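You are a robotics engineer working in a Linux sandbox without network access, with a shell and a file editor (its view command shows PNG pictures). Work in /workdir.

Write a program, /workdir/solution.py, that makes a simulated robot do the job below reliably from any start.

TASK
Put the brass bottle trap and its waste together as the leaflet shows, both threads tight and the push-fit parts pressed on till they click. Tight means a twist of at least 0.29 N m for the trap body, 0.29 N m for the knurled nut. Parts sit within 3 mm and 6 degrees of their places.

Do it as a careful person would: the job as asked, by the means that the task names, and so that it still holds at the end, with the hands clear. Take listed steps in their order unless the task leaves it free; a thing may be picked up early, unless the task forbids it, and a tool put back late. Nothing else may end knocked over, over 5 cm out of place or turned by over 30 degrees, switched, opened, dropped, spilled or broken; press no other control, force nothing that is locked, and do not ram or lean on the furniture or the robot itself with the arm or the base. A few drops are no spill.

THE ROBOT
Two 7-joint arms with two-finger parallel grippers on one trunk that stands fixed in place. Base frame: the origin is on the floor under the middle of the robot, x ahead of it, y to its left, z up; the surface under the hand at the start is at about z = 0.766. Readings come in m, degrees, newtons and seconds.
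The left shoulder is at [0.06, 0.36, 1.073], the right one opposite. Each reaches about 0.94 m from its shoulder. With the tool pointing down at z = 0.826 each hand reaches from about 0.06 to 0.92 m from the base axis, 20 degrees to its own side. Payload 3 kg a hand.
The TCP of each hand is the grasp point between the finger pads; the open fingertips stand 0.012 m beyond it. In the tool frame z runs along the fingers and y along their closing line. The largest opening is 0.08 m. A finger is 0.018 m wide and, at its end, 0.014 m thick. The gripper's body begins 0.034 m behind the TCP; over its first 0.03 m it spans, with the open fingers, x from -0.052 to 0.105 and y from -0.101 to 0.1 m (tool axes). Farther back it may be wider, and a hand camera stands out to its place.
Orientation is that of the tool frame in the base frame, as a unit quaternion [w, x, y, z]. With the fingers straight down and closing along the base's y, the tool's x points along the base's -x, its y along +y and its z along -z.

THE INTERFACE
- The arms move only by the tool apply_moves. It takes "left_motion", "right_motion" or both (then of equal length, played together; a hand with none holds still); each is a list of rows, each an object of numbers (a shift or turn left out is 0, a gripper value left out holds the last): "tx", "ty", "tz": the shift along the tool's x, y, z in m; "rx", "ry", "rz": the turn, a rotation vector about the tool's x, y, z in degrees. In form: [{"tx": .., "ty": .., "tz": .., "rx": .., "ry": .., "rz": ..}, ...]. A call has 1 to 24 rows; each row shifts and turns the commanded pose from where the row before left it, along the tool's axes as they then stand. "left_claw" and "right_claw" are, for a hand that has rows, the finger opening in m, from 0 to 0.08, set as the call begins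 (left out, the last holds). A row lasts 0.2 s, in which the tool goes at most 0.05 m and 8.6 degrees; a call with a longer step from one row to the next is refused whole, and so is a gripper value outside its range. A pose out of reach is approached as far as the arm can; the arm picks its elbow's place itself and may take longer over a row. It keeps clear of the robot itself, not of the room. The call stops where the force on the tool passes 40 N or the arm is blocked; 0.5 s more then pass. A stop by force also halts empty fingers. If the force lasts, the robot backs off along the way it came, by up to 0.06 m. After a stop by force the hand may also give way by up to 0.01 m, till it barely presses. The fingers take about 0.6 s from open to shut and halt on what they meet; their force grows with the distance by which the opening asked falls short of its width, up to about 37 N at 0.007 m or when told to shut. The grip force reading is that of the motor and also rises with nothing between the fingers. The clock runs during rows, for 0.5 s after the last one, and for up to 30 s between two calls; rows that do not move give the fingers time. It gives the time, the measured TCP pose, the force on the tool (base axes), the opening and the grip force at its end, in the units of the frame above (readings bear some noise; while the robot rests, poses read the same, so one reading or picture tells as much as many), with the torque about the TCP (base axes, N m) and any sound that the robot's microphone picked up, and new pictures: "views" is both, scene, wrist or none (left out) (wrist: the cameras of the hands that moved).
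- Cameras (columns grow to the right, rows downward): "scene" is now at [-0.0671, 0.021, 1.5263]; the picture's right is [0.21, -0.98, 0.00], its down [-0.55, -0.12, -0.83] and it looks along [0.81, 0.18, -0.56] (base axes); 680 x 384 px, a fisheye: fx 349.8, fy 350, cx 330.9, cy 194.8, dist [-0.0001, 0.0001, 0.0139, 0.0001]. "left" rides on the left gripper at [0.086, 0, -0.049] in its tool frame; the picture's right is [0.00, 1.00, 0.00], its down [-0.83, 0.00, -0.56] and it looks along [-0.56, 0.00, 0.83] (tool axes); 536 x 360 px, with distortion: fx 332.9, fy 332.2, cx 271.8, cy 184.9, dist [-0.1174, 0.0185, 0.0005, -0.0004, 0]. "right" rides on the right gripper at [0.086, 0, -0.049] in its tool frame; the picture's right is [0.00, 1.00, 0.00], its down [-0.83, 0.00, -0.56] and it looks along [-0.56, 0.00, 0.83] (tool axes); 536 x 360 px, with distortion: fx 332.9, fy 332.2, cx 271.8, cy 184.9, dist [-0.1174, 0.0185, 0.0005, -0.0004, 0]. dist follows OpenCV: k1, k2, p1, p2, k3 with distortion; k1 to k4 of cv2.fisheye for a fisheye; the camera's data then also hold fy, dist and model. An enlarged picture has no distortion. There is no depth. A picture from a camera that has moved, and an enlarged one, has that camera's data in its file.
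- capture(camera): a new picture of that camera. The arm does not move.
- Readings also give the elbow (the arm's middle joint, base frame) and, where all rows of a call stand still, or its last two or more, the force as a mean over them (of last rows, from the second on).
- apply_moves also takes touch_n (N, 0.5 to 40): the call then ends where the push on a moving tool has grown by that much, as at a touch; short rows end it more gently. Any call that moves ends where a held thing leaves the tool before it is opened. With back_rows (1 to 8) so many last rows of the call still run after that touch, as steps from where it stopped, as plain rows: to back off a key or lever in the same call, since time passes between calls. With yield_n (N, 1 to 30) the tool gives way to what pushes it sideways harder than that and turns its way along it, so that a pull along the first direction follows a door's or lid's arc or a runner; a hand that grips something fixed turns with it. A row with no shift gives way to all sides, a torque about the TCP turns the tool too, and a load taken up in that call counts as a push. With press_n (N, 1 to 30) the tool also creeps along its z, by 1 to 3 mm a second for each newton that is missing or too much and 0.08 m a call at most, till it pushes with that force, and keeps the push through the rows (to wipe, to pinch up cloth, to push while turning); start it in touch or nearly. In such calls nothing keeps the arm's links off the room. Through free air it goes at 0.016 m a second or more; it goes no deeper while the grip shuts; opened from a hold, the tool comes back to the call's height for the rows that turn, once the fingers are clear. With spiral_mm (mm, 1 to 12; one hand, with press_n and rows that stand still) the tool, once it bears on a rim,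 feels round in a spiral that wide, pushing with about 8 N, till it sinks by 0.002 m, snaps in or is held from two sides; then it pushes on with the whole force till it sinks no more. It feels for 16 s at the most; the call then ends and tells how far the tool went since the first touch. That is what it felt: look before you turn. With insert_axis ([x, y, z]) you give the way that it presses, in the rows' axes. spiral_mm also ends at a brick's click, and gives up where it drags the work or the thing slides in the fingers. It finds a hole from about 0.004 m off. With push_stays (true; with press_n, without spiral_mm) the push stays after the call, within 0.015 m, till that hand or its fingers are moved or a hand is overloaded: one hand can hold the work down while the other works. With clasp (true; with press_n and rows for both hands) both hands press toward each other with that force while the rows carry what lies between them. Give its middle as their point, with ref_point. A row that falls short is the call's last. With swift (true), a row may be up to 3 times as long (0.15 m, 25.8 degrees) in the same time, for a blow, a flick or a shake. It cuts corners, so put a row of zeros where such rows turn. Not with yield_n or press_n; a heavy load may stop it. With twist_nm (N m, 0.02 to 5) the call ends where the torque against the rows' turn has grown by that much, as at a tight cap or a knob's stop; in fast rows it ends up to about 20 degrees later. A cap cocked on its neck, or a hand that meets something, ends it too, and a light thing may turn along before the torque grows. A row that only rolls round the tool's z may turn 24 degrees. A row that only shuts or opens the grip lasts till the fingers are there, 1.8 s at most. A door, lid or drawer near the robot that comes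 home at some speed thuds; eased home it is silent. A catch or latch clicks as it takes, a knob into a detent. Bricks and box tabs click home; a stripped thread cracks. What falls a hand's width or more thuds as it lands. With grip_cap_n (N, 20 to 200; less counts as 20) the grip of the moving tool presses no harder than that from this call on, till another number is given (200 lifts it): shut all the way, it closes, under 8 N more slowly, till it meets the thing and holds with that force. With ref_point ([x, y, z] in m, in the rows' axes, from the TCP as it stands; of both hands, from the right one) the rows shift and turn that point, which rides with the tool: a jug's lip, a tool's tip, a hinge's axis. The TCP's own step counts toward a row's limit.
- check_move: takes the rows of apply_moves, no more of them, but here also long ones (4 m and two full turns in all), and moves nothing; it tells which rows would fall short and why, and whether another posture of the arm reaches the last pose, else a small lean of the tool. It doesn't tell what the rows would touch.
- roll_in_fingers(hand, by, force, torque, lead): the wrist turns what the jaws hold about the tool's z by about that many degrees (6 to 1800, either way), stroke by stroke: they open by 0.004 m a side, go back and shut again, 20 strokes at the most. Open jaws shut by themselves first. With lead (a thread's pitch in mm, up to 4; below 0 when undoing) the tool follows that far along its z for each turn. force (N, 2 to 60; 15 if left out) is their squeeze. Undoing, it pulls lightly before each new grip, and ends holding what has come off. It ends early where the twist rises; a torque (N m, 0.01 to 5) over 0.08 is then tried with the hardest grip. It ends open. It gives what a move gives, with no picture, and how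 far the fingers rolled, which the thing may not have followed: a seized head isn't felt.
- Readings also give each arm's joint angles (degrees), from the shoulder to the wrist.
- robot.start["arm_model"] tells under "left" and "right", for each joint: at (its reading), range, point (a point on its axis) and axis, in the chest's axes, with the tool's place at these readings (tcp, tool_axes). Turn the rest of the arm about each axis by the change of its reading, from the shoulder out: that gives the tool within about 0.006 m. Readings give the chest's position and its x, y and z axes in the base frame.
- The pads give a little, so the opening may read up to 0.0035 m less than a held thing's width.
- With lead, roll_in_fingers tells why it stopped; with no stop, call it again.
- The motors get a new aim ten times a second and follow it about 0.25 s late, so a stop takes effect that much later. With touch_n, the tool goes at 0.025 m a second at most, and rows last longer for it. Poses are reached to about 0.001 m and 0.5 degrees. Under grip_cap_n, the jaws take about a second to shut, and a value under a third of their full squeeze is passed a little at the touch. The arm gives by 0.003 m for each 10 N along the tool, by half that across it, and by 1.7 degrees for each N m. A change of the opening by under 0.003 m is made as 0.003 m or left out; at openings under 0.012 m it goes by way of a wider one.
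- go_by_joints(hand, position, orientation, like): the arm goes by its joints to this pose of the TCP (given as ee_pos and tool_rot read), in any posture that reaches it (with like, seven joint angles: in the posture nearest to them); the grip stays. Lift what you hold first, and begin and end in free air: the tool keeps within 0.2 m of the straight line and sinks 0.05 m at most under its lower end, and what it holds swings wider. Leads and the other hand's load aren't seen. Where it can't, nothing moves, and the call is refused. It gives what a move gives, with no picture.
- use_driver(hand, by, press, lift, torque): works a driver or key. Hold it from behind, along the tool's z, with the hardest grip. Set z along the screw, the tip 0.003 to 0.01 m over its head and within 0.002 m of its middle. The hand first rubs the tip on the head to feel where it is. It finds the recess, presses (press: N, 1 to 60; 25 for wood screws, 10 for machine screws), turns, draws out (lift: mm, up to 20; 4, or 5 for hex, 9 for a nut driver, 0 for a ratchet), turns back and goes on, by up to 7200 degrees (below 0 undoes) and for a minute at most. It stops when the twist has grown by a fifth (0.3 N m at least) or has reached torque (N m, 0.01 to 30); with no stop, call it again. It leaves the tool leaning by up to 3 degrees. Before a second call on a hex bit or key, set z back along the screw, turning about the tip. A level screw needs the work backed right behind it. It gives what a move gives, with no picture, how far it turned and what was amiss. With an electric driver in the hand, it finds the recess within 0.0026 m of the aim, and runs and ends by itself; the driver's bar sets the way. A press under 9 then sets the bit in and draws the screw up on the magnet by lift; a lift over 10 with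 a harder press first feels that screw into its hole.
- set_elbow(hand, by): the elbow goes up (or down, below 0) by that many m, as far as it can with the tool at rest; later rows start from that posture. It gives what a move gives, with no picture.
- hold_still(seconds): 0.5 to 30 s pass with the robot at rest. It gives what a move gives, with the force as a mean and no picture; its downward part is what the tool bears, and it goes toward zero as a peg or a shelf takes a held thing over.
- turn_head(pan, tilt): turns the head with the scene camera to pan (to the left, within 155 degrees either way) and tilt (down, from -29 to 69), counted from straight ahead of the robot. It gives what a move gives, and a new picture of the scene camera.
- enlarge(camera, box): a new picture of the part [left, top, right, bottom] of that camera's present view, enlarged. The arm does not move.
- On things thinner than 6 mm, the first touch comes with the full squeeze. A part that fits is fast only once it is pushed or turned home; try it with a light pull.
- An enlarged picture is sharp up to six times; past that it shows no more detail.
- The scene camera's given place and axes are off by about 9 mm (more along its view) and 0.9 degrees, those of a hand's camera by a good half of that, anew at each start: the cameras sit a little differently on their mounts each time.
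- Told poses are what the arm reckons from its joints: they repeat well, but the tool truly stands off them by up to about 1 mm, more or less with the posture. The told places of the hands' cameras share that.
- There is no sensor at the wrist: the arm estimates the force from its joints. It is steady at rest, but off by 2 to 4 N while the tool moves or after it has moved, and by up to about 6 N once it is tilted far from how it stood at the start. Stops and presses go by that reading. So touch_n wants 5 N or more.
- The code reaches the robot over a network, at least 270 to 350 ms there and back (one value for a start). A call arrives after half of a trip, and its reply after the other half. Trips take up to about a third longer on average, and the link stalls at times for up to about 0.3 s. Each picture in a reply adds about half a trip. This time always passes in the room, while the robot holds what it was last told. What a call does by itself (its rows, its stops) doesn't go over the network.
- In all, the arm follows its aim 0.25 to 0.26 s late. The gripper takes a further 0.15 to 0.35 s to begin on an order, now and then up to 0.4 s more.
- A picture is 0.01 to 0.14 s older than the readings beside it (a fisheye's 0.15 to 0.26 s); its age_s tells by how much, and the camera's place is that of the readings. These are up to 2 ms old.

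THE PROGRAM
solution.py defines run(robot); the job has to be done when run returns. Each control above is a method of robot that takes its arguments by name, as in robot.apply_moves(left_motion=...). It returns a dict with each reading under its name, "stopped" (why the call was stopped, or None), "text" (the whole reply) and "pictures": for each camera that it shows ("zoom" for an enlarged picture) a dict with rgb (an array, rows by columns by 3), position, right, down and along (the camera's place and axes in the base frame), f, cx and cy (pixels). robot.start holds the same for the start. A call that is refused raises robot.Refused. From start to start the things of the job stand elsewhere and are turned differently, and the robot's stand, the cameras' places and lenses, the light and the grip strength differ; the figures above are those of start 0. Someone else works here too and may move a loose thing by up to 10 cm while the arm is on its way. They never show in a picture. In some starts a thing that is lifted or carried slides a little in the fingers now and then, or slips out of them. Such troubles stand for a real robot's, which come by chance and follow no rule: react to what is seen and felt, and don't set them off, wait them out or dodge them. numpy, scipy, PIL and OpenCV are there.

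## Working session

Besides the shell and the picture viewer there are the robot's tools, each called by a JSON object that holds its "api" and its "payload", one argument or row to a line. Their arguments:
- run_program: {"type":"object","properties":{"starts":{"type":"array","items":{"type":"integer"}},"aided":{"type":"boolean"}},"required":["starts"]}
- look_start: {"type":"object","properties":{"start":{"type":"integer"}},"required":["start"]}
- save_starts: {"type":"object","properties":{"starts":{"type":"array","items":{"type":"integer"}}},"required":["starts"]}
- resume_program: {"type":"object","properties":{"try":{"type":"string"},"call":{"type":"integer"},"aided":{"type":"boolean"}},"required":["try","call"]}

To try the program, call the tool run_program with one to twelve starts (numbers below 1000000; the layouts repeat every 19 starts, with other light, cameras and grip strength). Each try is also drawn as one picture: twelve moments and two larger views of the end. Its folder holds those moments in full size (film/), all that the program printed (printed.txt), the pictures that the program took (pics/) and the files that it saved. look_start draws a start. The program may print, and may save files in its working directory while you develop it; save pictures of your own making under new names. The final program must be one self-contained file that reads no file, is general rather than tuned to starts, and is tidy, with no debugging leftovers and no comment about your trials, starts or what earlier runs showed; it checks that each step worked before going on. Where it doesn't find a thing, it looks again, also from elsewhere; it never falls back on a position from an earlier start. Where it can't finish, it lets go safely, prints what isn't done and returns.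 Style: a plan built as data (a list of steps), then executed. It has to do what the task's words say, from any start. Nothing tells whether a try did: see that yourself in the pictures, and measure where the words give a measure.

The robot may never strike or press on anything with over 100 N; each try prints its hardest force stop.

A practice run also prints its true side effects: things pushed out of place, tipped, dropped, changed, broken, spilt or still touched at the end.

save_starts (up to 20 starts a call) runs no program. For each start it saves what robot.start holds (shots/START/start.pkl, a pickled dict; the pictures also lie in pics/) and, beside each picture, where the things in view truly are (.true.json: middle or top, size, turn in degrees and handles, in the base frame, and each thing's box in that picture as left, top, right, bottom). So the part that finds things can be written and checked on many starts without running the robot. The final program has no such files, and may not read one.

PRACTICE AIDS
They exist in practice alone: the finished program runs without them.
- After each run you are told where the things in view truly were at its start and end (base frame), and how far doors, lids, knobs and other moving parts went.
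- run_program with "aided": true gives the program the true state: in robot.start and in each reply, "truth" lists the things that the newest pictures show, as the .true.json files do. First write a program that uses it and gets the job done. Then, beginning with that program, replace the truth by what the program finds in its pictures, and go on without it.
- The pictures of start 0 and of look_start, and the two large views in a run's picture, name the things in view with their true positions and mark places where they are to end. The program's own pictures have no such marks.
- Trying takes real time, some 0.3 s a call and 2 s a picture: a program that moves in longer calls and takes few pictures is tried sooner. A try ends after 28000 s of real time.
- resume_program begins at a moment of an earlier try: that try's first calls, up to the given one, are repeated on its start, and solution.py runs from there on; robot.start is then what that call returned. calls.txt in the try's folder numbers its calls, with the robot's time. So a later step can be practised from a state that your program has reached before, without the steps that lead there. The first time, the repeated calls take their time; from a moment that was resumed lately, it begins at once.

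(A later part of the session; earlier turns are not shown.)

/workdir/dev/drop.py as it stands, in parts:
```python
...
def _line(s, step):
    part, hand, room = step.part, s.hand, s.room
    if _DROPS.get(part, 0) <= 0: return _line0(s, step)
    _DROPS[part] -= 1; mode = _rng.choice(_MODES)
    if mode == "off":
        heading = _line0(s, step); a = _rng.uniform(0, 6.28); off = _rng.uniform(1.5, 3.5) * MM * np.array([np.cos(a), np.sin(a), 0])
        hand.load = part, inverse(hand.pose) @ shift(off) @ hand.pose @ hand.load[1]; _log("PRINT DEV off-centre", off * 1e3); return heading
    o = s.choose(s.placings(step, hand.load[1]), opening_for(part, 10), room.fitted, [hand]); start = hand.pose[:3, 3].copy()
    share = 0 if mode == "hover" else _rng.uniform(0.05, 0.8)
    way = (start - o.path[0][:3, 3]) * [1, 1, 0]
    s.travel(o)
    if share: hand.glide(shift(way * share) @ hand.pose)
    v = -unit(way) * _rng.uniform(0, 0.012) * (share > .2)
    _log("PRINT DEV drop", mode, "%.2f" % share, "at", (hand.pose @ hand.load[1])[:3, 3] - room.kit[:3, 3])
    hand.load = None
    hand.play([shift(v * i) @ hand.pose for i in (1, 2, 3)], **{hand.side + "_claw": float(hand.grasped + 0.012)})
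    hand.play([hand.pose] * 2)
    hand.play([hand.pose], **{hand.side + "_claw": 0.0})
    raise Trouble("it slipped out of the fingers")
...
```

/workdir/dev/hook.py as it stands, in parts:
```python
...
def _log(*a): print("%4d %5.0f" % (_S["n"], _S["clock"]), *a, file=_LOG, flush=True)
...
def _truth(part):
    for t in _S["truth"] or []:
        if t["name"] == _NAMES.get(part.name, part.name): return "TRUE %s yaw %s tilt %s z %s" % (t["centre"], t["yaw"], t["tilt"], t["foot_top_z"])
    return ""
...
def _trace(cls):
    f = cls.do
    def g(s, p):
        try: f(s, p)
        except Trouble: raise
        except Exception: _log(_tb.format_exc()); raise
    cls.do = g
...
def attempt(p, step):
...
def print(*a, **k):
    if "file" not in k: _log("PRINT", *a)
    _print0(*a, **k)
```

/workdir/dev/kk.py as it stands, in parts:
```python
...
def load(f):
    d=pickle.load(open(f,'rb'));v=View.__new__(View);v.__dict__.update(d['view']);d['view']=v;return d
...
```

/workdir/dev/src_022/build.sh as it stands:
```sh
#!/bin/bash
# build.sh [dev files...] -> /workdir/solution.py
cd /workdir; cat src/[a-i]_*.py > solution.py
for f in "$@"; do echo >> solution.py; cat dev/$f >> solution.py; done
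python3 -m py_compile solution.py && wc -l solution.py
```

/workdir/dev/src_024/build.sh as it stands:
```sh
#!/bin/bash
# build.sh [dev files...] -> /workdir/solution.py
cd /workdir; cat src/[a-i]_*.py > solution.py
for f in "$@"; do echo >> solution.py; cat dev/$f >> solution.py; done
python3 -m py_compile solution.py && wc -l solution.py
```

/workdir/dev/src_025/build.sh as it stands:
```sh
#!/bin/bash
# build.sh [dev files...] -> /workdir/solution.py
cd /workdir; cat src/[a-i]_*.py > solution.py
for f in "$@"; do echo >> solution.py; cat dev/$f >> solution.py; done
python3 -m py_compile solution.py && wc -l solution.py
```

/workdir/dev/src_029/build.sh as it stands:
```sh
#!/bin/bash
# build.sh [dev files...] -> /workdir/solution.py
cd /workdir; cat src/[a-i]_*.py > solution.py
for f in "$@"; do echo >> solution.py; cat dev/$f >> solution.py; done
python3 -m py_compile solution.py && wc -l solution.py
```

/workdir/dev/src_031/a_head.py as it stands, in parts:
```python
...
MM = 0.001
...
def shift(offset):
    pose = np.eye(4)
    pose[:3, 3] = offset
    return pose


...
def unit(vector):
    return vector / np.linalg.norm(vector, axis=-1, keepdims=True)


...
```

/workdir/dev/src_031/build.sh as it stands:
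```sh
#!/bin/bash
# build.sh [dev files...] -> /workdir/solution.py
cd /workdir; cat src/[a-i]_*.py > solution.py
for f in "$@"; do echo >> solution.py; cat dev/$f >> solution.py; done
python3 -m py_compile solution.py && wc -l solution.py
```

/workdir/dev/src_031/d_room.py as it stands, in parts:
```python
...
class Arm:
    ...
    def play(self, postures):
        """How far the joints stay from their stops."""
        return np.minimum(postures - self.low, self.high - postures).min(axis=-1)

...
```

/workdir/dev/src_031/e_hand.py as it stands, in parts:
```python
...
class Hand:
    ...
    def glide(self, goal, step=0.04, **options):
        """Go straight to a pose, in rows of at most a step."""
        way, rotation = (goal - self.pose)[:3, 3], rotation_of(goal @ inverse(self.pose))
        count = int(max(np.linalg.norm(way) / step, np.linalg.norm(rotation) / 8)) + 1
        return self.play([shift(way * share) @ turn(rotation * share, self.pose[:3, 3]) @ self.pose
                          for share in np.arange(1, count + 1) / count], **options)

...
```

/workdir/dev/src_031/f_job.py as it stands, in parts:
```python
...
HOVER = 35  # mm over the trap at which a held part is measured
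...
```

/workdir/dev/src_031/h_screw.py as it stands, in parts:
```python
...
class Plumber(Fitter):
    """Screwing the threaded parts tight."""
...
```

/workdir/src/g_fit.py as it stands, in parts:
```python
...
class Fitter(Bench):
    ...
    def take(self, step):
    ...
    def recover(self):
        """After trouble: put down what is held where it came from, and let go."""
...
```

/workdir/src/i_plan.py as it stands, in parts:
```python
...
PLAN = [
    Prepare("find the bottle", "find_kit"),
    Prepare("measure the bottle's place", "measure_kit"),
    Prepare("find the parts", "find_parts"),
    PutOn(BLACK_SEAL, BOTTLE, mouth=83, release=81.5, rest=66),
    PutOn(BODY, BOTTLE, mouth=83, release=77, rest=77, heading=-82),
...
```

```bash
cd /workdir/dev; cat > tort.py <<'E'
# ================================================================ development: take, drop and take again
import os as _os
try: _seed = int(_os.getcwd().split("start")[-1])
except Exception: _seed = int(abs(hash(_os.getcwd()))) % 2**31
_rng = np.random.default_rng(_seed)
TRIES = 6
_LIMIT = 900
_RINGS, _OTHERS = 2, 1
def _drop(s, step):
    part, hand, room = step.part, s.hand, s.room
    mode = _rng.choice(["lift", "rise", "swing"], p=[.4, .3, .3]); v = 0 * Z
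    top = room.kit[2, 3] + (step.mouth + HOVER) * MM - (hand.pose @ hand.load[1])[2, 3]
    if mode == "lift": hand.glide(shift(-Z * _rng.uniform(0, 0.012)) @ hand.pose); v = Z * 0.006
    else:
        hand.glide(shift(Z * top * (1 if mode == "swing" else _rng.uniform(.4, 1))) @ hand.pose); v = Z * 0.005
        if mode == "swing":
            way = (room.kit - hand.pose)[:3, 3] * [1, 1, 0]; hand.glide(shift(way * _rng.uniform(.05, .45)) @ hand.pose); v = unit(way) * _rng.uniform(0.002, 0.01)
    v = v + np.r_[_rng.normal(0, 0.0012, 2), 0]
    _log("PRINT DEV drop", part.name, mode, "at", (hand.pose @ hand.load[1])[:3, 3] - room.kit[:3, 3])
    hand.load = None
    hand.play([shift(v * i) @ hand.pose for i in (1, 2, 3)], **{hand.side + "_claw": float(hand.grasped + _rng.uniform(0.004, 0.012))})
    hand.play([hand.pose] * 2)
    hand.play([hand.pose], **{hand.side + "_claw": 0.0})
    s.recover(); s.origin = None
@dataclass
class _Take:
    step: object
    words: str
    drop: bool
    def do(t, s):
        _log("TRUTH", _truth(t.step.part))
        s.take(t.step); _log("PRINT DEV taken")
        if t.drop: _drop(s, t.step)
        else: s.recover(); s.origin, s.failed_grips = None, []
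_trace(_Take)
_steps = [q for q in PLAN if isinstance(q, PutOn)]
_order = [q for q in _steps if q.part.pedestal]; _rng.shuffle(_order)
_rest = [q for q in _steps if not q.part.pedestal]; _rng.shuffle(_rest)
_order = [_order[0], _rest[0], _order[1], _rest[1], _order[2]] + _rest[2:]
_new = PLAN[:3]
for q in _order:
    k = _RINGS if q.part.pedestal else _OTHERS
    _new += [_Take(q, "take the %s %d" % (q.part.name.replace(" ", "_"), i), i < k) for i in range(k + 1)]
PLAN[:] = _new + PLAN[-1:]
def _run0(robot):
    p, bad = Plumber(robot), set()
    for step in PLAN:
        part = getattr(getattr(step, "step", None), "part", None)
        if part in bad: continue
        if not attempt(p, step):
            print("DEV FAILED", step.words, _truth(part) if part else ""); bad.add(part); p.origin, p.failed_grips = None, []
            if part is None: return
E
cd /workdir; src/build.sh hook.py tort.py; sed -n 1,60p dev/mock.py
```

```text
2048 solution.py
"""crude local stand-in for the simulator: python3 mock.py START [move=PART] [slip=PART]"""
import sys,pickle,time,json
src=open('/workdir/solution.py').read()
exec(compile(src,'/workdir/solution.py','exec'),globals())
np.set_printoptions(precision=3,suppress=True,linewidth=200)
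BB={(0,2):(.583,.125),(1,4,10):(.583,.075),(3,):(.583,-.025),(5,11):(.683,.025),(6,12):(.683,.125),(7,13,16):(.583,.025),(8,14,17):(.633,.075),(9,15,18):(.683,.075)}
HOME={BLACK_SEAL:(-.055,.135),WASHER:(.022,.145),BODY:(.1,.1645),TUBE:(.175,.11),CATCHER:(.035,-.115),NUT:(.037,-.19),WASTE:(-.05,-.125),WHITE_SEAL:(-.05,-.215),FLANGE:(-.05,-.305),DOME:(.037,-.28)}
COL={'brass':(200,150,50),'blue':(40,80,170),'white':(235,235,235),'dark':(45,45,45)}
class Mock:
    class Refused(Exception): pass
    def __init__(s,n,opts):
        s.start=st=pickle.load(open(f'/workdir/shots/{n}/start.pkl','rb'));s.B=np.r_[[v for k,v in BB.items() if n%19 in k][0],.775];s.opts=opts
        s.P={p:shift(s.B+[*xy,p.pedestal*MM])@turn(Z*-90) for p,xy in HOME.items()};s.P[BOTTLE]=shift(s.B)
        if n%19==1: s.P[CATCHER]=shift([.432,.1,.766])@CATCHER.resting(108,float(opts.get('h',178)))
        if n%19==2: s.P[TUBE]=shift([.428,.088,.766])@TUBE.resting(90,float(opts.get('h',0)))
        if 'dome31' in opts: s.P[DOME]=shift(s.B+[.035,-.27,0])@DOME.resting(31,float(opts['dome31']))
        s.H={h:Hand(s,h,[]) for h in('left','right')};s.pose={h:s.H[h].measured for h in s.H};s.q={h:s.H[h].joints for h in s.H};s.w={h:.08 for h in s.H};s.held={h:None for h in s.H}
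        s.head=camera_pose(st['pictures']['scene']);s.t=0;s.n=0;s.on=set();s.turned={BODY:0,NUT:0};s.M=0;s.rng=np.random.default_rng(n)
        s.err={c:shift(s.rng.normal(0,.003,3))@turn(s.rng.normal(0,.3,3)) for c in('left','right','scene')}
        s.room=Room(shift(s.B));s.worst=1
    def reply(s,stop=None,text=''):
        r=dict(stopped=stop,text=text,clock=s.t,pictures={});s.n+=1
        for h in s.H:
            r.update({h+'_ee_pos':s.pose[h][:3,3].round(4).tolist(),h+'_tool_rot':np.roll(Rotation.from_matrix(s.pose[h][:3,:3]).as_quat(),1).tolist(),h+'_gripper_width':s.w[h],h+'_joint angles':s.q[h].tolist(),h+'_moment':[0,0,s.M],h+'_wrist_force':[0,0,0],h+'_grip_force':0})
        return r
    def pic(s,T,**k): return dict(position=T[:3,3],right=T[:3,0],down=T[:3,1],along=T[:3,2],**k)
    def turn_head(s,pan,tilt):
        s.head=shift([-.077,0,1.503])@turn(Z*pan)@turn(Y*tilt)@np.array([[0,0,1,0],[-1,0,0,0],[0,-1,0,0],[0,0,0,1.]]);r=s.reply();r['pictures']['scene']=s.pic(s.head);s.t+=2;return r
    def enlarge(s,camera,box):
        L=s.start['pictures'][camera];T=s.head if camera=='scene' else s.pose[camera]@s.H[camera].mount
        c=np.array([(u,v) for u in(box[0],box[2]) for v in(box[1],box[3])],float);d=np.array([[box[0]-L['cx'],box[1]-L['cy']],[box[2]-L['cx'],box[3]-L['cy']]])/L['f']
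        if camera=='scene': d=np.tan(d)
        W=L['rgb'].shape[1];f=W/(d[1]-d[0]).max();size=((d[1]-d[0])*f).astype(int);cc=-d[0]*f;C=inverse(T@s.err[camera]);im=np.full((size[1]*2,size[0]*2,3),170,np.uint8)
        def px(P): l=apply(C,P);return (2*(cc+f*l[...,:2]/np.maximum(l[...,2:],.01))+.5)*8,l
        def top(b,col): cv2.fillConvexPoly(im,px(s.B+np.array([[b.low[0],b.low[1],b.high[2]],[b.low[0],b.high[1],b.high[2]],b.high,[b.high[0],b.low[1],b.high[2]]]))[0].clip(-1e6,1e6).astype(np.int32),col,shift=3)
        top(BOARD,(190,150,105));top(STAND,(70,70,72));Q=[]
        for p,T_ in s.P.items():
            for sh,pose in p.solids(T_):
                if sh is STAND: continue
                sec=[a+(b-a)*i/k for a,b in zip(sh.section,np.roll(sh.section,-1,0)) for k in[int(np.linalg.norm(b-a)/.004)+1] for i in range(k)];sec=np.array(sec+sec[:1]);an=np.linspace(0,2*np.pi,41)
                G=apply(pose,np.stack([sec[:,:1]*np.cos(an),sec[:,:1]*np.sin(an),sec[:,1:]+0*an],-1));q=np.stack([G[:-1,:-1],G[:-1,1:],G[1:,1:],G[1:,:-1]],2).reshape(-1,4,3)
                nn=unit(np.cross(q[:,2]-q[:,0],q[:,3]-q[:,1])+1e-15);u,l=px(q);ok=(l[...,2].min(1)>.02)&((nn*(T[:3,3]-q[:,0])).sum(1)>0)
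                Q+=[(-np.linalg.norm(l[i].mean(0)),u[i],np.array(COL[p.colour])*(.72+.28*nn[i]@unit(np.array([-.3,.2,1])))*(.5+.5*(nn[i,2]>.5))**.6) for i in np.nonzero(ok)[0]]
        for _,u,col in sorted(Q,key=lambda a:a[0]): cv2.fillConvexPoly(im,u.clip(-1e6,1e6).astype(np.int32),col.tolist(),shift=3)
        im=cv2.resize(im,tuple(size),interpolation=cv2.INTER_AREA);im=(im*[1,.97,.9]+s.rng.normal(0,1,im.shape)).clip(0,255).astype(np.uint8)
        s.t+=.5;s.n+=1;return dict(pictures={'zoom':s.pic(T,rgb=im,f=f,cx=cc[0],cy=cc[1])})
    def check(s,h,what):
        s.room.loose={p:T for p,T in s.P.items() if not(s.held[h] and p is s.held[h][0]) and p is not BOTTLE}
        g=s.room.hand_clearance(s.pose[h][None],hand_balls(s.w[h]),list(s.P))[0];a=s.room.clearance(s.H[h].arm.balls(s.q[h][None]),Arm.RADII)[0]
        if min(g+.0035,a+.005)<0 or s.H[h].arm.play(s.q[h])<4: print('  !! %s hand %.1f arm %.1f play %.0f'%(what,g*1e3,a*1e3,s.H[h].arm.play(s.q[h])),s.pose[h][:3,3]-s.B)
    def go_by_joints(s,hand,position,orientation,like):
        h=hand;T=shift(position);T[:3,:3]=Rotation.from_quat(np.roll(orientation,-1)).as_matrix();s.pose[h]=T;q,ok=s.H[h].arm.solve(T[None],np.array([like]),10);assert ok[0];s.q[h]=q[0];s.t+=3.2;s.carry(h);s.check(h,'gj');return s.reply(s.slip(h))
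    def carry(s,h):
        if s.held[h]: s.P[s.held[h][0]]=s.pose[h]@s.held[h][1]
    def slip(s,h):
        if s.held[h] and s.opts.get('slip')==s.held[h][0].name and s.pose[h][2,3]>.9:
            p=s.held[h][0];del s.opts['slip'];s.held[h]=None;s.w[h]=0;s.P[p]=shift(s.B+[-.16,-.1,-.009])@p.resting((p.rests+(0,))[0],float(s.opts.get('h',40)));return 'the held thing left the tool'
        if s.held[h] and s.opts.get('slide')==s.held[h][0].name and s.pose[h][2,3]>.9:
            del s.opts['slide'];s.held[h]=(s.held[h][0],shift([.002,0,.003])@turn(Y*9)@s.held[h][1]);s.carry(h)
    def apply_moves(s,**k):
```

{"api": "run_program", "payload": {
  "starts": [300,301,302,303,304,307,308,309],
  "aided": true
}}

```text
start 300: the program ran to its end; ended at 933 s after 303 calls; force stops 0; side effects: none; picture: runs/032_start300/film.png
truly, at the start (base frame, m): black seal middle [0.628, 0.21, 0.785], turned -90.0 degrees; inlet tube middle [0.858, 0.185, 0.83], turned -90.0 degrees; blue washer middle [0.705, 0.22, 0.786], turned -90.0 degrees; white seal middle [0.633, -0.14, 0.786], turned -90.0 degrees; hair catcher middle [0.718, -0.04, 0.793], turned -90.0 degrees; trap body middle [0.783, 0.224, 0.808], turned -90.0 degrees; knurled nut middle [0.72, -0.115, 0.784], turned -90.0 degrees; waste body middle [0.633, -0.05, 0.8], turned -90.0 degrees; waste flange middle [0.633, -0.23, 0.784], turned -90.0 degrees; waste dome middle [0.72, -0.205, 0.783], turned -90.0 degrees; bottle trap leaflet middle [0.835, -0.085, 0.923], turned -90.0 degrees; wad of toilet paper middle [0.63, 0.338, 0.783], turned 8.0 degrees; lid middle [0.7, 0.41, 0.814], turned -90.0 degrees; wad of toilet paper middle [0.724, 0.328, 0.785], turned 121.0 degrees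; face cream jar middle [0.7, 0.41, 0.791], turned -90.0 degrees; toothbrush middle [0.62, 0.48, 0.774], turned 92.0 degrees
truly, at the end (base frame, m): black seal middle [0.628, 0.21, 0.785], turned -90.0 degrees; inlet tube middle [0.858, 0.185, 0.83], turned -90.0 degrees; blue washer middle [0.698, 0.168, 0.778], turned 79.0 degrees; white seal middle [0.704, -0.007, 0.791], turned 59.0 degrees; hair catcher middle [0.718, -0.04, 0.793], turned -90.0 degrees; trap body middle [0.783, 0.224, 0.808], turned -90.0 degrees; knurled nut middle [0.72, -0.115, 0.784], turned -90.0 degrees; waste body middle [0.634, -0.047, 0.8], turned -84.0 degrees; waste flange middle [0.66, -0.084, 0.792], turned -96.0 degrees; waste dome middle [0.72, -0.205, 0.783], turned -90.0 degrees; lid middle [0.7, 0.41, 0.814], turned -90.0 degrees; wad of toilet paper middle [0.63, 0.338, 0.783], turned 8.0 degrees; wad of toilet paper middle [0.724, 0.328, 0.785], turned 121.0 degrees; face cream jar middle [0.7, 0.41, 0.791], turned -90.0 degrees
Trying to take the flange 1: no hand gets at it
DEV TIME LIMIT

start 301: the program ran to its end; ended at 901 s after 380 calls; force stops 1, the hardest at 40 N; side effects: none; picture: runs/032_start301/film.png
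truly, at the start (base frame, m): black seal middle [0.528, 0.16, 0.785], turned -90.0 degrees; inlet tube middle [0.758, 0.135, 0.83], turned -90.0 degrees; blue washer middle [0.605, 0.17, 0.786], turned -90.0 degrees; white seal middle [0.533, -0.19, 0.786], turned -90.0 degrees; hair catcher middle [0.618, -0.09, 0.793], turned -90.0 degrees; trap body middle [0.683, 0.174, 0.808], turned -90.0 degrees; knurled nut middle [0.62, -0.165, 0.784], turned -90.0 degrees; waste body middle [0.533, -0.1, 0.8], turned -90.0 degrees; waste flange middle [0.533, -0.28, 0.784], turned -90.0 degrees; waste dome middle [0.62, -0.255, 0.783], turned -90.0 degrees; bottle trap leaflet middle [0.735, -0.135, 0.923], turned -90.0 degrees; trap bottle middle [0.583, 0.025, 0.816], turned -90.0 degrees; wad of toilet paper middle [0.53, 0.288, 0.783], turned 8.0 degrees; wad of toilet paper middle [0.624, 0.278, 0.785], turned 121.0 degrees; bottle trap board middle [0.638, -0.055, 0.779], turned -90.0 degrees; lid middle [0.6, 0.36, 0.814], turned -90.0 degrees
truly, at the end (base frame, m): black seal middle [0.39, 0.02, 0.768], turned -127.0 degrees; inlet tube middle [0.758, 0.135, 0.83], turned -90.0 degrees; blue washer middle [0.522, 0.186, 0.785], turned -123.0 degrees; white seal middle [0.393, -0.137, 0.769], turned 157.0 degrees; hair catcher middle [0.618, -0.09, 0.793], turned -90.0 degrees; trap body middle [0.658, 0.135, 0.808], turned -90.0 degrees; knurled nut middle [0.622, -0.087, 0.784], turned -88.0 degrees; waste body middle [0.533, -0.1, 0.8], turned -90.0 degrees; waste flange middle [0.532, -0.28, 0.784], turned -90.0 degrees; waste dome middle [0.62, -0.254, 0.783], turned -90.0 degrees; bottle trap leaflet middle [0.735, -0.135, 0.923], turned -90.0 degrees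; toothbrush middle [0.52, 0.43, 0.774], turned 92.0 degrees; bottle trap board middle [0.638, -0.055, 0.779], turned -90.0 degrees; wad of toilet paper middle [0.53, 0.288, 0.783], turned 8.0 degrees; lid middle [0.6, 0.36, 0.814], turned -90.0 degrees; face cream jar middle [0.6, 0.36, 0.791], turned -90.0 degrees
truly, parts that move: top centre drawer slides from 0 (shut) to 420 (open) mm: 0 at the start, 0 to 0 on the way, 0 at the end; bench door turns from 0 (shut) to 100 (open) degrees: 0 at the start, 0 to 0 on the way, 0 at the end
Trying to take the black_seal 2: it first had to be moved to where the fingers can get round it
Trying to take the white_seal 2: it first had to be moved to where the fingers can get round it
DEV TIME LIMIT

start 302: the program ran to its end; ended at 900 s after 406 calls; force stops 0; side effects: trap basket is still touched; picture: runs/032_start302/film.png
truly, at the start (base frame, m): black seal middle [0.578, 0.21, 0.785], turned -90.0 degrees; inlet tube middle [0.808, 0.185, 0.83], turned -90.0 degrees; blue washer middle [0.655, 0.22, 0.786], turned -90.0 degrees; white seal middle [0.583, -0.14, 0.786], turned -90.0 degrees; hair catcher middle [0.668, -0.04, 0.793], turned -90.0 degrees; trap body middle [0.733, 0.224, 0.808], turned -90.0 degrees; knurled nut middle [0.67, -0.115, 0.784], turned -90.0 degrees; waste body middle [0.583, -0.05, 0.8], turned -90.0 degrees; waste flange middle [0.583, -0.23, 0.784], turned -90.0 degrees; waste dome middle [0.67, -0.205, 0.783], turned -90.0 degrees; bottle trap leaflet middle [0.785, -0.085, 0.923], turned -90.0 degrees; wad of toilet paper middle [0.58, 0.338, 0.783], turned 8.0 degrees; lid middle [0.65, 0.41, 0.814], turned -90.0 degrees; wad of toilet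 paper middle [0.674, 0.328, 0.785], turned 121.0 degrees; face cream jar middle [0.65, 0.41, 0.791], turned -90.0 degrees; toothbrush middle [0.57, 0.48, 0.774], turned 92.0 degrees
truly, at the end (base frame, m): black seal middle [0.435, 0.078, 0.768], turned -16.0 degrees; inlet tube middle [0.808, 0.185, 0.83], turned -90.0 degrees; blue washer middle [0.441, -0.165, 0.769], turned 170.0 degrees; white seal middle [0.442, -0.085, 0.769], turned -156.0 degrees; hair catcher middle [0.653, -0.001, 0.793], turned -90.0 degrees; trap body middle [0.733, 0.224, 0.808], turned -90.0 degrees; knurled nut middle [0.67, -0.115, 0.784], turned -90.0 degrees; waste body middle [0.443, 0.235, 0.791], turned -124.0 degrees; waste flange middle [0.582, -0.229, 0.784], turned -90.0 degrees; waste dome middle [0.681, -0.207, 0.787], turned -90.0 degrees; bottle trap board middle [0.688, -0.005, 0.779], turned -90.0 degrees; trap bottle middle [0.633, 0.075, 0.816], turned -90.0 degrees; bottle trap leaflet middle [0.785, -0.085, 0.923], turned -90.0 degrees; bud vase middle [0.94, 0.02, 0.841], turned -90.0 degrees; tooth glass middle [0.925, 0.13, 0.812], turned -90.0 degrees; wad of toilet paper middle [0.674, 0.328, 0.785], turned 121.0 degrees
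truly, parts that move: top centre drawer slides from 0 (shut) to 420 (open) mm: 0 at the start, 0 to 0 on the way, 0 at the end; bench door turns from 0 (shut) to 100 (open) degrees: 0 at the start, 0 to 0 on the way, 0 at the end
Trying to take the black_seal 1: it first had to be moved to where the fingers can get round it
Trying to take the white_seal 2: it first had to be moved to where the fingers can get round it
Trying to take the waste_body 0: it slipped out of the fingers
Trying to take the waste_body 1: it first had to be moved to where the fingers can get round it
Trying to take the blue_washer 1: it first had to be moved to where the fingers can get round it
DEV TIME LIMIT

start 303: the program ran to its end; ended at 901 s after 416 calls; force stops 0; side effects: none; picture: runs/032_start303/film.png
truly, at the start (base frame, m): black seal middle [0.628, 0.21, 0.785], turned -90.0 degrees; inlet tube middle [0.858, 0.185, 0.83], turned -90.0 degrees; blue washer middle [0.705, 0.22, 0.786], turned -90.0 degrees; white seal middle [0.633, -0.14, 0.786], turned -90.0 degrees; hair catcher middle [0.718, -0.04, 0.793], turned -90.0 degrees; trap body middle [0.783, 0.224, 0.808], turned -90.0 degrees; knurled nut middle [0.72, -0.115, 0.784], turned -90.0 degrees; waste body middle [0.633, -0.05, 0.8], turned -90.0 degrees; waste flange middle [0.633, -0.23, 0.784], turned -90.0 degrees; waste dome middle [0.72, -0.205, 0.783], turned -90.0 degrees; wad of toilet paper middle [0.63, 0.338, 0.783], turned 8.0 degrees; lid middle [0.7, 0.41, 0.814], turned -90.0 degrees; wad of toilet paper middle [0.724, 0.328, 0.785], turned 121.0 degrees; face cream jar middle [0.7, 0.41, 0.791], turned -90.0 degrees; trap bottle middle [0.683, 0.075, 0.816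], turned -90.0 degrees; bottle trap leaflet middle [0.835, -0.085, 0.923], turned -90.0 degrees
truly, at the end (base frame, m): black seal middle [0.495, 0.235, 0.768], turned -150.0 degrees; inlet tube middle [0.786, 0.144, 0.83], turned -90.0 degrees; blue washer middle [0.547, 0.078, 0.769], turned 160.0 degrees; white seal middle [0.493, -0.165, 0.769], turned -153.0 degrees; hair catcher middle [0.719, -0.038, 0.793], turned -90.0 degrees; trap body middle [0.783, 0.224, 0.808], turned -90.0 degrees; knurled nut middle [0.72, -0.115, 0.784], turned -90.0 degrees; waste body middle [0.633, -0.051, 0.8], turned -90.0 degrees; waste flange middle [0.632, -0.23, 0.784], turned -90.0 degrees; waste dome middle [0.719, -0.206, 0.783], turned -90.0 degrees; wad of toilet paper middle [0.724, 0.328, 0.785], turned 121.0 degrees; measuring jug middle [0.955, 0.295, 0.838], turned -94.0 degrees; lid middle [0.7, 0.41, 0.814], turned -90.0 degrees; wad of toilet paper middle [0.63, 0.338, 0.783], turned 8.0 degrees; face cream jar middle [0.7, 0.41, 0.791], turned -90.0 degrees; trap bottle middle [0.683, 0.075, 0.816], turned -90.0 degrees
truly, parts that move: top centre drawer slides from 0 (shut) to 420 (open) mm: 0 at the start, 0 to 0 on the way, 0 at the end; bench door turns from 0 (shut) to 100 (open) degrees: 0 at the start, 0 to 0 on the way, 0 at the end
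Trying to take the black_seal 2: it first had to be moved to where the fingers can get round it
Trying to take the white_seal 2: it first had to be moved to where the fingers can get round it
Trying to take the blue_washer 1: it first had to be moved to where the fingers can get round it
DEV TIME LIMIT

start 304: the program ran to its end; ended at 901 s after 371 calls; force stops 0; side effects: none; picture: runs/032_start304/film.png
truly, at the start (base frame, m): black seal middle [0.528, 0.26, 0.785], turned -90.0 degrees; inlet tube middle [0.758, 0.235, 0.83], turned -90.0 degrees; blue washer middle [0.605, 0.27, 0.786], turned -90.0 degrees; white seal middle [0.533, -0.09, 0.786], turned -90.0 degrees; hair catcher middle [0.618, 0.01, 0.793], turned -90.0 degrees; trap body middle [0.683, 0.274, 0.808], turned -90.0 degrees; knurled nut middle [0.62, -0.065, 0.784], turned -90.0 degrees; waste body middle [0.533, 0.0, 0.8], turned -90.0 degrees; waste flange middle [0.533, -0.18, 0.784], turned -90.0 degrees; waste dome middle [0.62, -0.155, 0.783], turned -90.0 degrees; bottle trap leaflet middle [0.735, -0.035, 0.923], turned -90.0 degrees; lid middle [0.6, 0.46, 0.814], turned -90.0 degrees; wad of toilet paper middle [0.624, 0.378, 0.785], turned 121.0 degrees; wad of toilet paper middle [0.53, 0.388, 0.783], turned 8.0 degrees; face cream jar middle [0.6, 0.46, 0.791], turned -90.0 degrees; bottle trap board middle [0.638, 0.045, 0.779], turned -90.0 degrees
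truly, at the end (base frame, m): black seal middle [0.412, 0.16, 0.768], turned 132.0 degrees; inlet tube middle [0.758, 0.235, 0.83], turned -90.0 degrees; blue washer middle [0.386, 0.046, 0.769], turned -120.0 degrees; white seal middle [0.387, -0.115, 0.769], turned 49.0 degrees; hair catcher middle [0.618, 0.01, 0.793], turned -90.0 degrees; trap body middle [0.683, 0.274, 0.808], turned -90.0 degrees; knurled nut middle [0.62, -0.065, 0.784], turned -90.0 degrees; waste body middle [0.56, 0.007, 0.8], turned -142.0 degrees; waste flange middle [0.533, -0.18, 0.784], turned -90.0 degrees; waste dome middle [0.612, -0.158, 0.787], turned -87.0 degrees; trap bottle middle [0.583, 0.125, 0.816], turned -90.0 degrees; wad of toilet paper middle [0.53, 0.388, 0.783], turned 8.0 degrees; bottle trap board middle [0.638, 0.045, 0.779], turned -90.0 degrees; wad of toilet paper middle [0.624, 0.378, 0.785], turned 121.0 degrees; top centre drawer middle [0.452, 0.4, 0.627], slid to 0.0 (shut 0.0, open 0.42); lid middle [0.6, 0.46, 0.814], turned -90.0 degrees
truly, parts that move: bench door turns from 0 (shut) to 100 (open) degrees: 0 at the start, 0 to 0 on the way, 0 at the end; top centre drawer slides from 0 (shut) to 420 (open) mm: 0 at the start, 0 to 0 on the way, 0 at the end
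Trying to take the white_seal 1: the fingers shut to 0.0 mm
Trying to take the white_seal 1: it first had to be moved to where the fingers can get round it
Trying to take the blue_washer 1: it first had to be moved to where the fingers can get round it
Trying to take the black_seal 1: no hand gets at it
Trying to take the black_seal 1: it first had to be moved to where the fingers can get round it
DEV TIME LIMIT

start 307: the program ran to its end; ended at 901 s after 396 calls; force stops 0; side effects: none; picture: runs/032_start307/film.png
truly, at the start (base frame, m): black seal middle [0.528, 0.11, 0.785], turned -90.0 degrees; inlet tube middle [0.758, 0.085, 0.83], turned -90.0 degrees; blue washer middle [0.605, 0.12, 0.786], turned -90.0 degrees; white seal middle [0.533, -0.24, 0.786], turned -90.0 degrees; hair catcher middle [0.618, -0.14, 0.793], turned -90.0 degrees; trap body middle [0.683, 0.124, 0.808], turned -90.0 degrees; knurled nut middle [0.62, -0.215, 0.784], turned -90.0 degrees; waste body middle [0.533, -0.15, 0.8], turned -90.0 degrees; waste flange middle [0.533, -0.33, 0.784], turned -90.0 degrees; waste dome middle [0.62, -0.305, 0.783], turned -90.0 degrees; bottle trap leaflet middle [0.735, -0.185, 0.923], turned -90.0 degrees; wad of toilet paper middle [0.53, 0.238, 0.783], turned 8.0 degrees; lid middle [0.6, 0.31, 0.814], turned -90.0 degrees; wad of toilet paper middle [0.624, 0.228, 0.785], turned 121.0 degrees; face cream jar middle [0.6, 0.31, 0.791], turned -90.0 degrees; trap bottle middle [0.583, -0.025, 0.816], turned -90.0 degrees
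truly, at the end (base frame, m): black seal middle [0.392, -0.023, 0.768], turned -101.0 degrees; inlet tube middle [0.758, 0.085, 0.83], turned -90.0 degrees; blue washer middle [0.392, 0.134, 0.769], turned -71.0 degrees; white seal middle [0.533, -0.24, 0.786], turned -90.0 degrees; hair catcher middle [0.618, -0.14, 0.793], turned -90.0 degrees; trap body middle [0.683, 0.124, 0.808], turned -90.0 degrees; knurled nut middle [0.62, -0.215, 0.784], turned -90.0 degrees; waste body middle [0.533, -0.15, 0.8], turned -90.0 degrees; waste dome middle [0.62, -0.305, 0.783], turned -90.0 degrees; trap bottle middle [0.583, -0.025, 0.816], turned -90.0 degrees; bottle trap board middle [0.638, -0.105, 0.779], turned -90.0 degrees; wad of toilet paper middle [0.53, 0.238, 0.783], turned 8.0 degrees; wad of toilet paper middle [0.624, 0.228, 0.785], turned 121.0 degrees; top centre drawer middle [0.452, 0.25, 0.627], slid to 0.0 (shut 0.0, open 0.42); bottle trap leaflet middle [0.735, -0.185, 0.923], turned -90.0 degrees; toothbrush middle [0.52, 0.38, 0.774], turned 92.0 degrees
truly, parts that move: top centre drawer slides from 0 (shut) to 420 (open) mm: 0 at the start, 0 to 0 on the way, 0 at the end
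Trying to take the blue_washer 2: it first had to be moved to where the fingers can get round it
Trying to take the white_seal 0: no hand gets at it
Trying to take the white_seal 0: no hand gets at it
Trying to take the white_seal 0: no hand gets at it
Trying to take the white_seal 0: it is nowhere to be seen
Trying to take the white_seal 0: it is nowhere to be seen
Trying to take the white_seal 0: it is nowhere to be seen
DEV FAILED take the white_seal 0 TRUE [0.533, -0.24, 0.786] yaw -90.0 tilt 0 z [0.783, 0.789]
Trying to take the black_seal 1: it first had to be moved to where the fingers can get round it
DEV TIME LIMIT

start 308: the program ran to its end; ended at 901 s after 282 calls; force stops 1, the hardest at 40 N; side effects: none; picture: runs/032_start308/film.png
truly, at the start (base frame, m): black seal middle [0.528, 0.21, 0.785], turned -90.0 degrees; inlet tube middle [0.758, 0.185, 0.83], turned -90.0 degrees; blue washer middle [0.605, 0.22, 0.786], turned -90.0 degrees; white seal middle [0.533, -0.14, 0.786], turned -90.0 degrees; hair catcher middle [0.618, -0.04, 0.793], turned -90.0 degrees; trap body middle [0.683, 0.224, 0.808], turned -90.0 degrees; knurled nut middle [0.62, -0.115, 0.784], turned -90.0 degrees; waste body middle [0.533, -0.05, 0.8], turned -90.0 degrees; waste flange middle [0.533, -0.23, 0.784], turned -90.0 degrees; waste dome middle [0.62, -0.205, 0.783], turned -90.0 degrees; wad of toilet paper middle [0.53, 0.338, 0.783], turned 8.0 degrees; lid middle [0.6, 0.41, 0.814], turned -90.0 degrees; wad of toilet paper middle [0.624, 0.328, 0.785], turned 121.0 degrees; face cream jar middle [0.6, 0.41, 0.791], turned -90.0 degrees; trap bottle middle [0.583, 0.075, 0.816], turned -90.0 degrees; bottle trap leaflet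 middle [0.735, -0.085, 0.923], turned -90.0 degrees
truly, at the end (base frame, m): black seal middle [0.528, 0.21, 0.785], turned -90.0 degrees; inlet tube middle [0.758, 0.185, 0.83], turned -90.0 degrees; blue washer middle [0.605, 0.22, 0.786], turned -90.0 degrees; white seal middle [0.396, -0.163, 0.769], turned -91.0 degrees; hair catcher middle [0.605, -0.013, 0.786], turned 89.0 degrees; trap body middle [0.683, 0.224, 0.808], turned -90.0 degrees; knurled nut middle [0.62, -0.115, 0.784], turned -90.0 degrees; waste body middle [0.533, -0.05, 0.8], turned -90.0 degrees; waste flange middle [0.533, -0.23, 0.784], turned -90.0 degrees; waste dome middle [0.62, -0.205, 0.783], turned -90.0 degrees; bottle trap leaflet middle [0.735, -0.085, 0.923], turned -90.0 degrees; bottle trap board middle [0.638, -0.005, 0.779], turned -90.0 degrees; trap bottle middle [0.583, 0.075, 0.816], turned -90.0 degrees; bud vase middle [0.89, 0.02, 0.841], turned -90.0 degrees; tooth glass middle [0.875, 0.13, 0.812], turned -90.0 degrees; wad of toilet paper middle [0.624, 0.328, 0.785], turned 121.0 degrees
truly, parts that move: bench door turns from 0 (shut) to 100 (open) degrees: 0 at the start, 0 to 0 on the way, 0 at the end
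Trying to take the white_seal 2: no hand gets at it
Trying to take the white_seal 2: no hand gets at it
Trying to take the white_seal 2: no hand gets at it
Trying to take the white_seal 2: no hand gets at it
Trying to take the white_seal 2: it first had to be moved to where the fingers can get round it
Trying to take the white_seal 2: the left hand was stopped: stopped in row 1 (left hand): the force on the tool passed its limit at 40 N (the readings are from after the stop); the commanded pose is now the measured one
DEV FAILED take the white_seal 2 TRUE [0.396, -0.163, 0.769] yaw -91.0 tilt 180 z [0.766, 0.772]
Trying to take the hair_catcher 1: no hand gets at it
Trying to take the hair_catcher 1: no hand gets at it
DEV TIME LIMIT

start 309: the program ran to its end; ended at 915 s after 290 calls; force stops 0; side effects: none; picture: runs/032_start309/film.png
truly, at the start (base frame, m): black seal middle [0.628, 0.16, 0.785], turned -90.0 degrees; inlet tube middle [0.858, 0.135, 0.83], turned -90.0 degrees; blue washer middle [0.705, 0.17, 0.786], turned -90.0 degrees; white seal middle [0.633, -0.19, 0.786], turned -90.0 degrees; hair catcher middle [0.718, -0.09, 0.793], turned -90.0 degrees; trap body middle [0.783, 0.174, 0.808], turned -90.0 degrees; knurled nut middle [0.72, -0.165, 0.784], turned -90.0 degrees; waste body middle [0.633, -0.1, 0.8], turned -90.0 degrees; waste flange middle [0.633, -0.28, 0.784], turned -90.0 degrees; waste dome middle [0.72, -0.255, 0.783], turned -90.0 degrees; wad of toilet paper middle [0.63, 0.288, 0.783], turned 8.0 degrees; lid middle [0.7, 0.36, 0.814], turned -90.0 degrees; trap bottle middle [0.683, 0.025, 0.816], turned -90.0 degrees; wad of toilet paper middle [0.724, 0.278, 0.785], turned 121.0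 degrees; face cream jar middle [0.7, 0.36, 0.791], turned -90.0 degrees; toothbrush middle [0.62, 0.43, 0.774], turned 92.0 degrees
truly, at the end (base frame, m): black seal middle [0.495, 0.094, 0.768], turned -161.0 degrees; inlet tube middle [0.858, 0.135, 0.83], turned -90.0 degrees; blue washer middle [0.705, 0.17, 0.786], turned -90.0 degrees; white seal middle [0.66, -0.164, 0.784], turned 125.0 degrees; hair catcher middle [0.72, -0.093, 0.793], turned -90.0 degrees; trap body middle [0.783, 0.174, 0.808], turned -90.0 degrees; knurled nut middle [0.72, -0.165, 0.784], turned -90.0 degrees; waste body middle [0.633, -0.1, 0.8], turned -90.0 degrees; waste flange middle [0.633, -0.28, 0.784], turned -90.0 degrees; waste dome middle [0.72, -0.255, 0.783], turned -90.0 degrees; bottle trap leaflet middle [0.835, -0.135, 0.923], turned -90.0 degrees; toothbrush middle [0.62, 0.43, 0.774], turned 92.0 degrees; bottle trap board middle [0.738, -0.055, 0.779], turned -90.0 degrees; wad of toilet paper middle [0.63, 0.288, 0.783], turned 8.0 degrees; trap bottle middle [0.683, 0.025, 0.816], turned -90.0 degrees
truly, parts that move: top centre drawer slides from 0 (shut) to 420 (open) mm: 0 at the start, 0 to 0 on the way, 0 at the end
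Trying to take the black_seal 1: the fingers shut to 0.3 mm
Trying to take the black_seal 1: it first had to be moved to where the fingers can get round it
Trying to take the black_seal 2: it first had to be moved to where the fingers can get round it
Trying to take the white_seal 1: no hand gets at it
DEV TIME LIMIT
```

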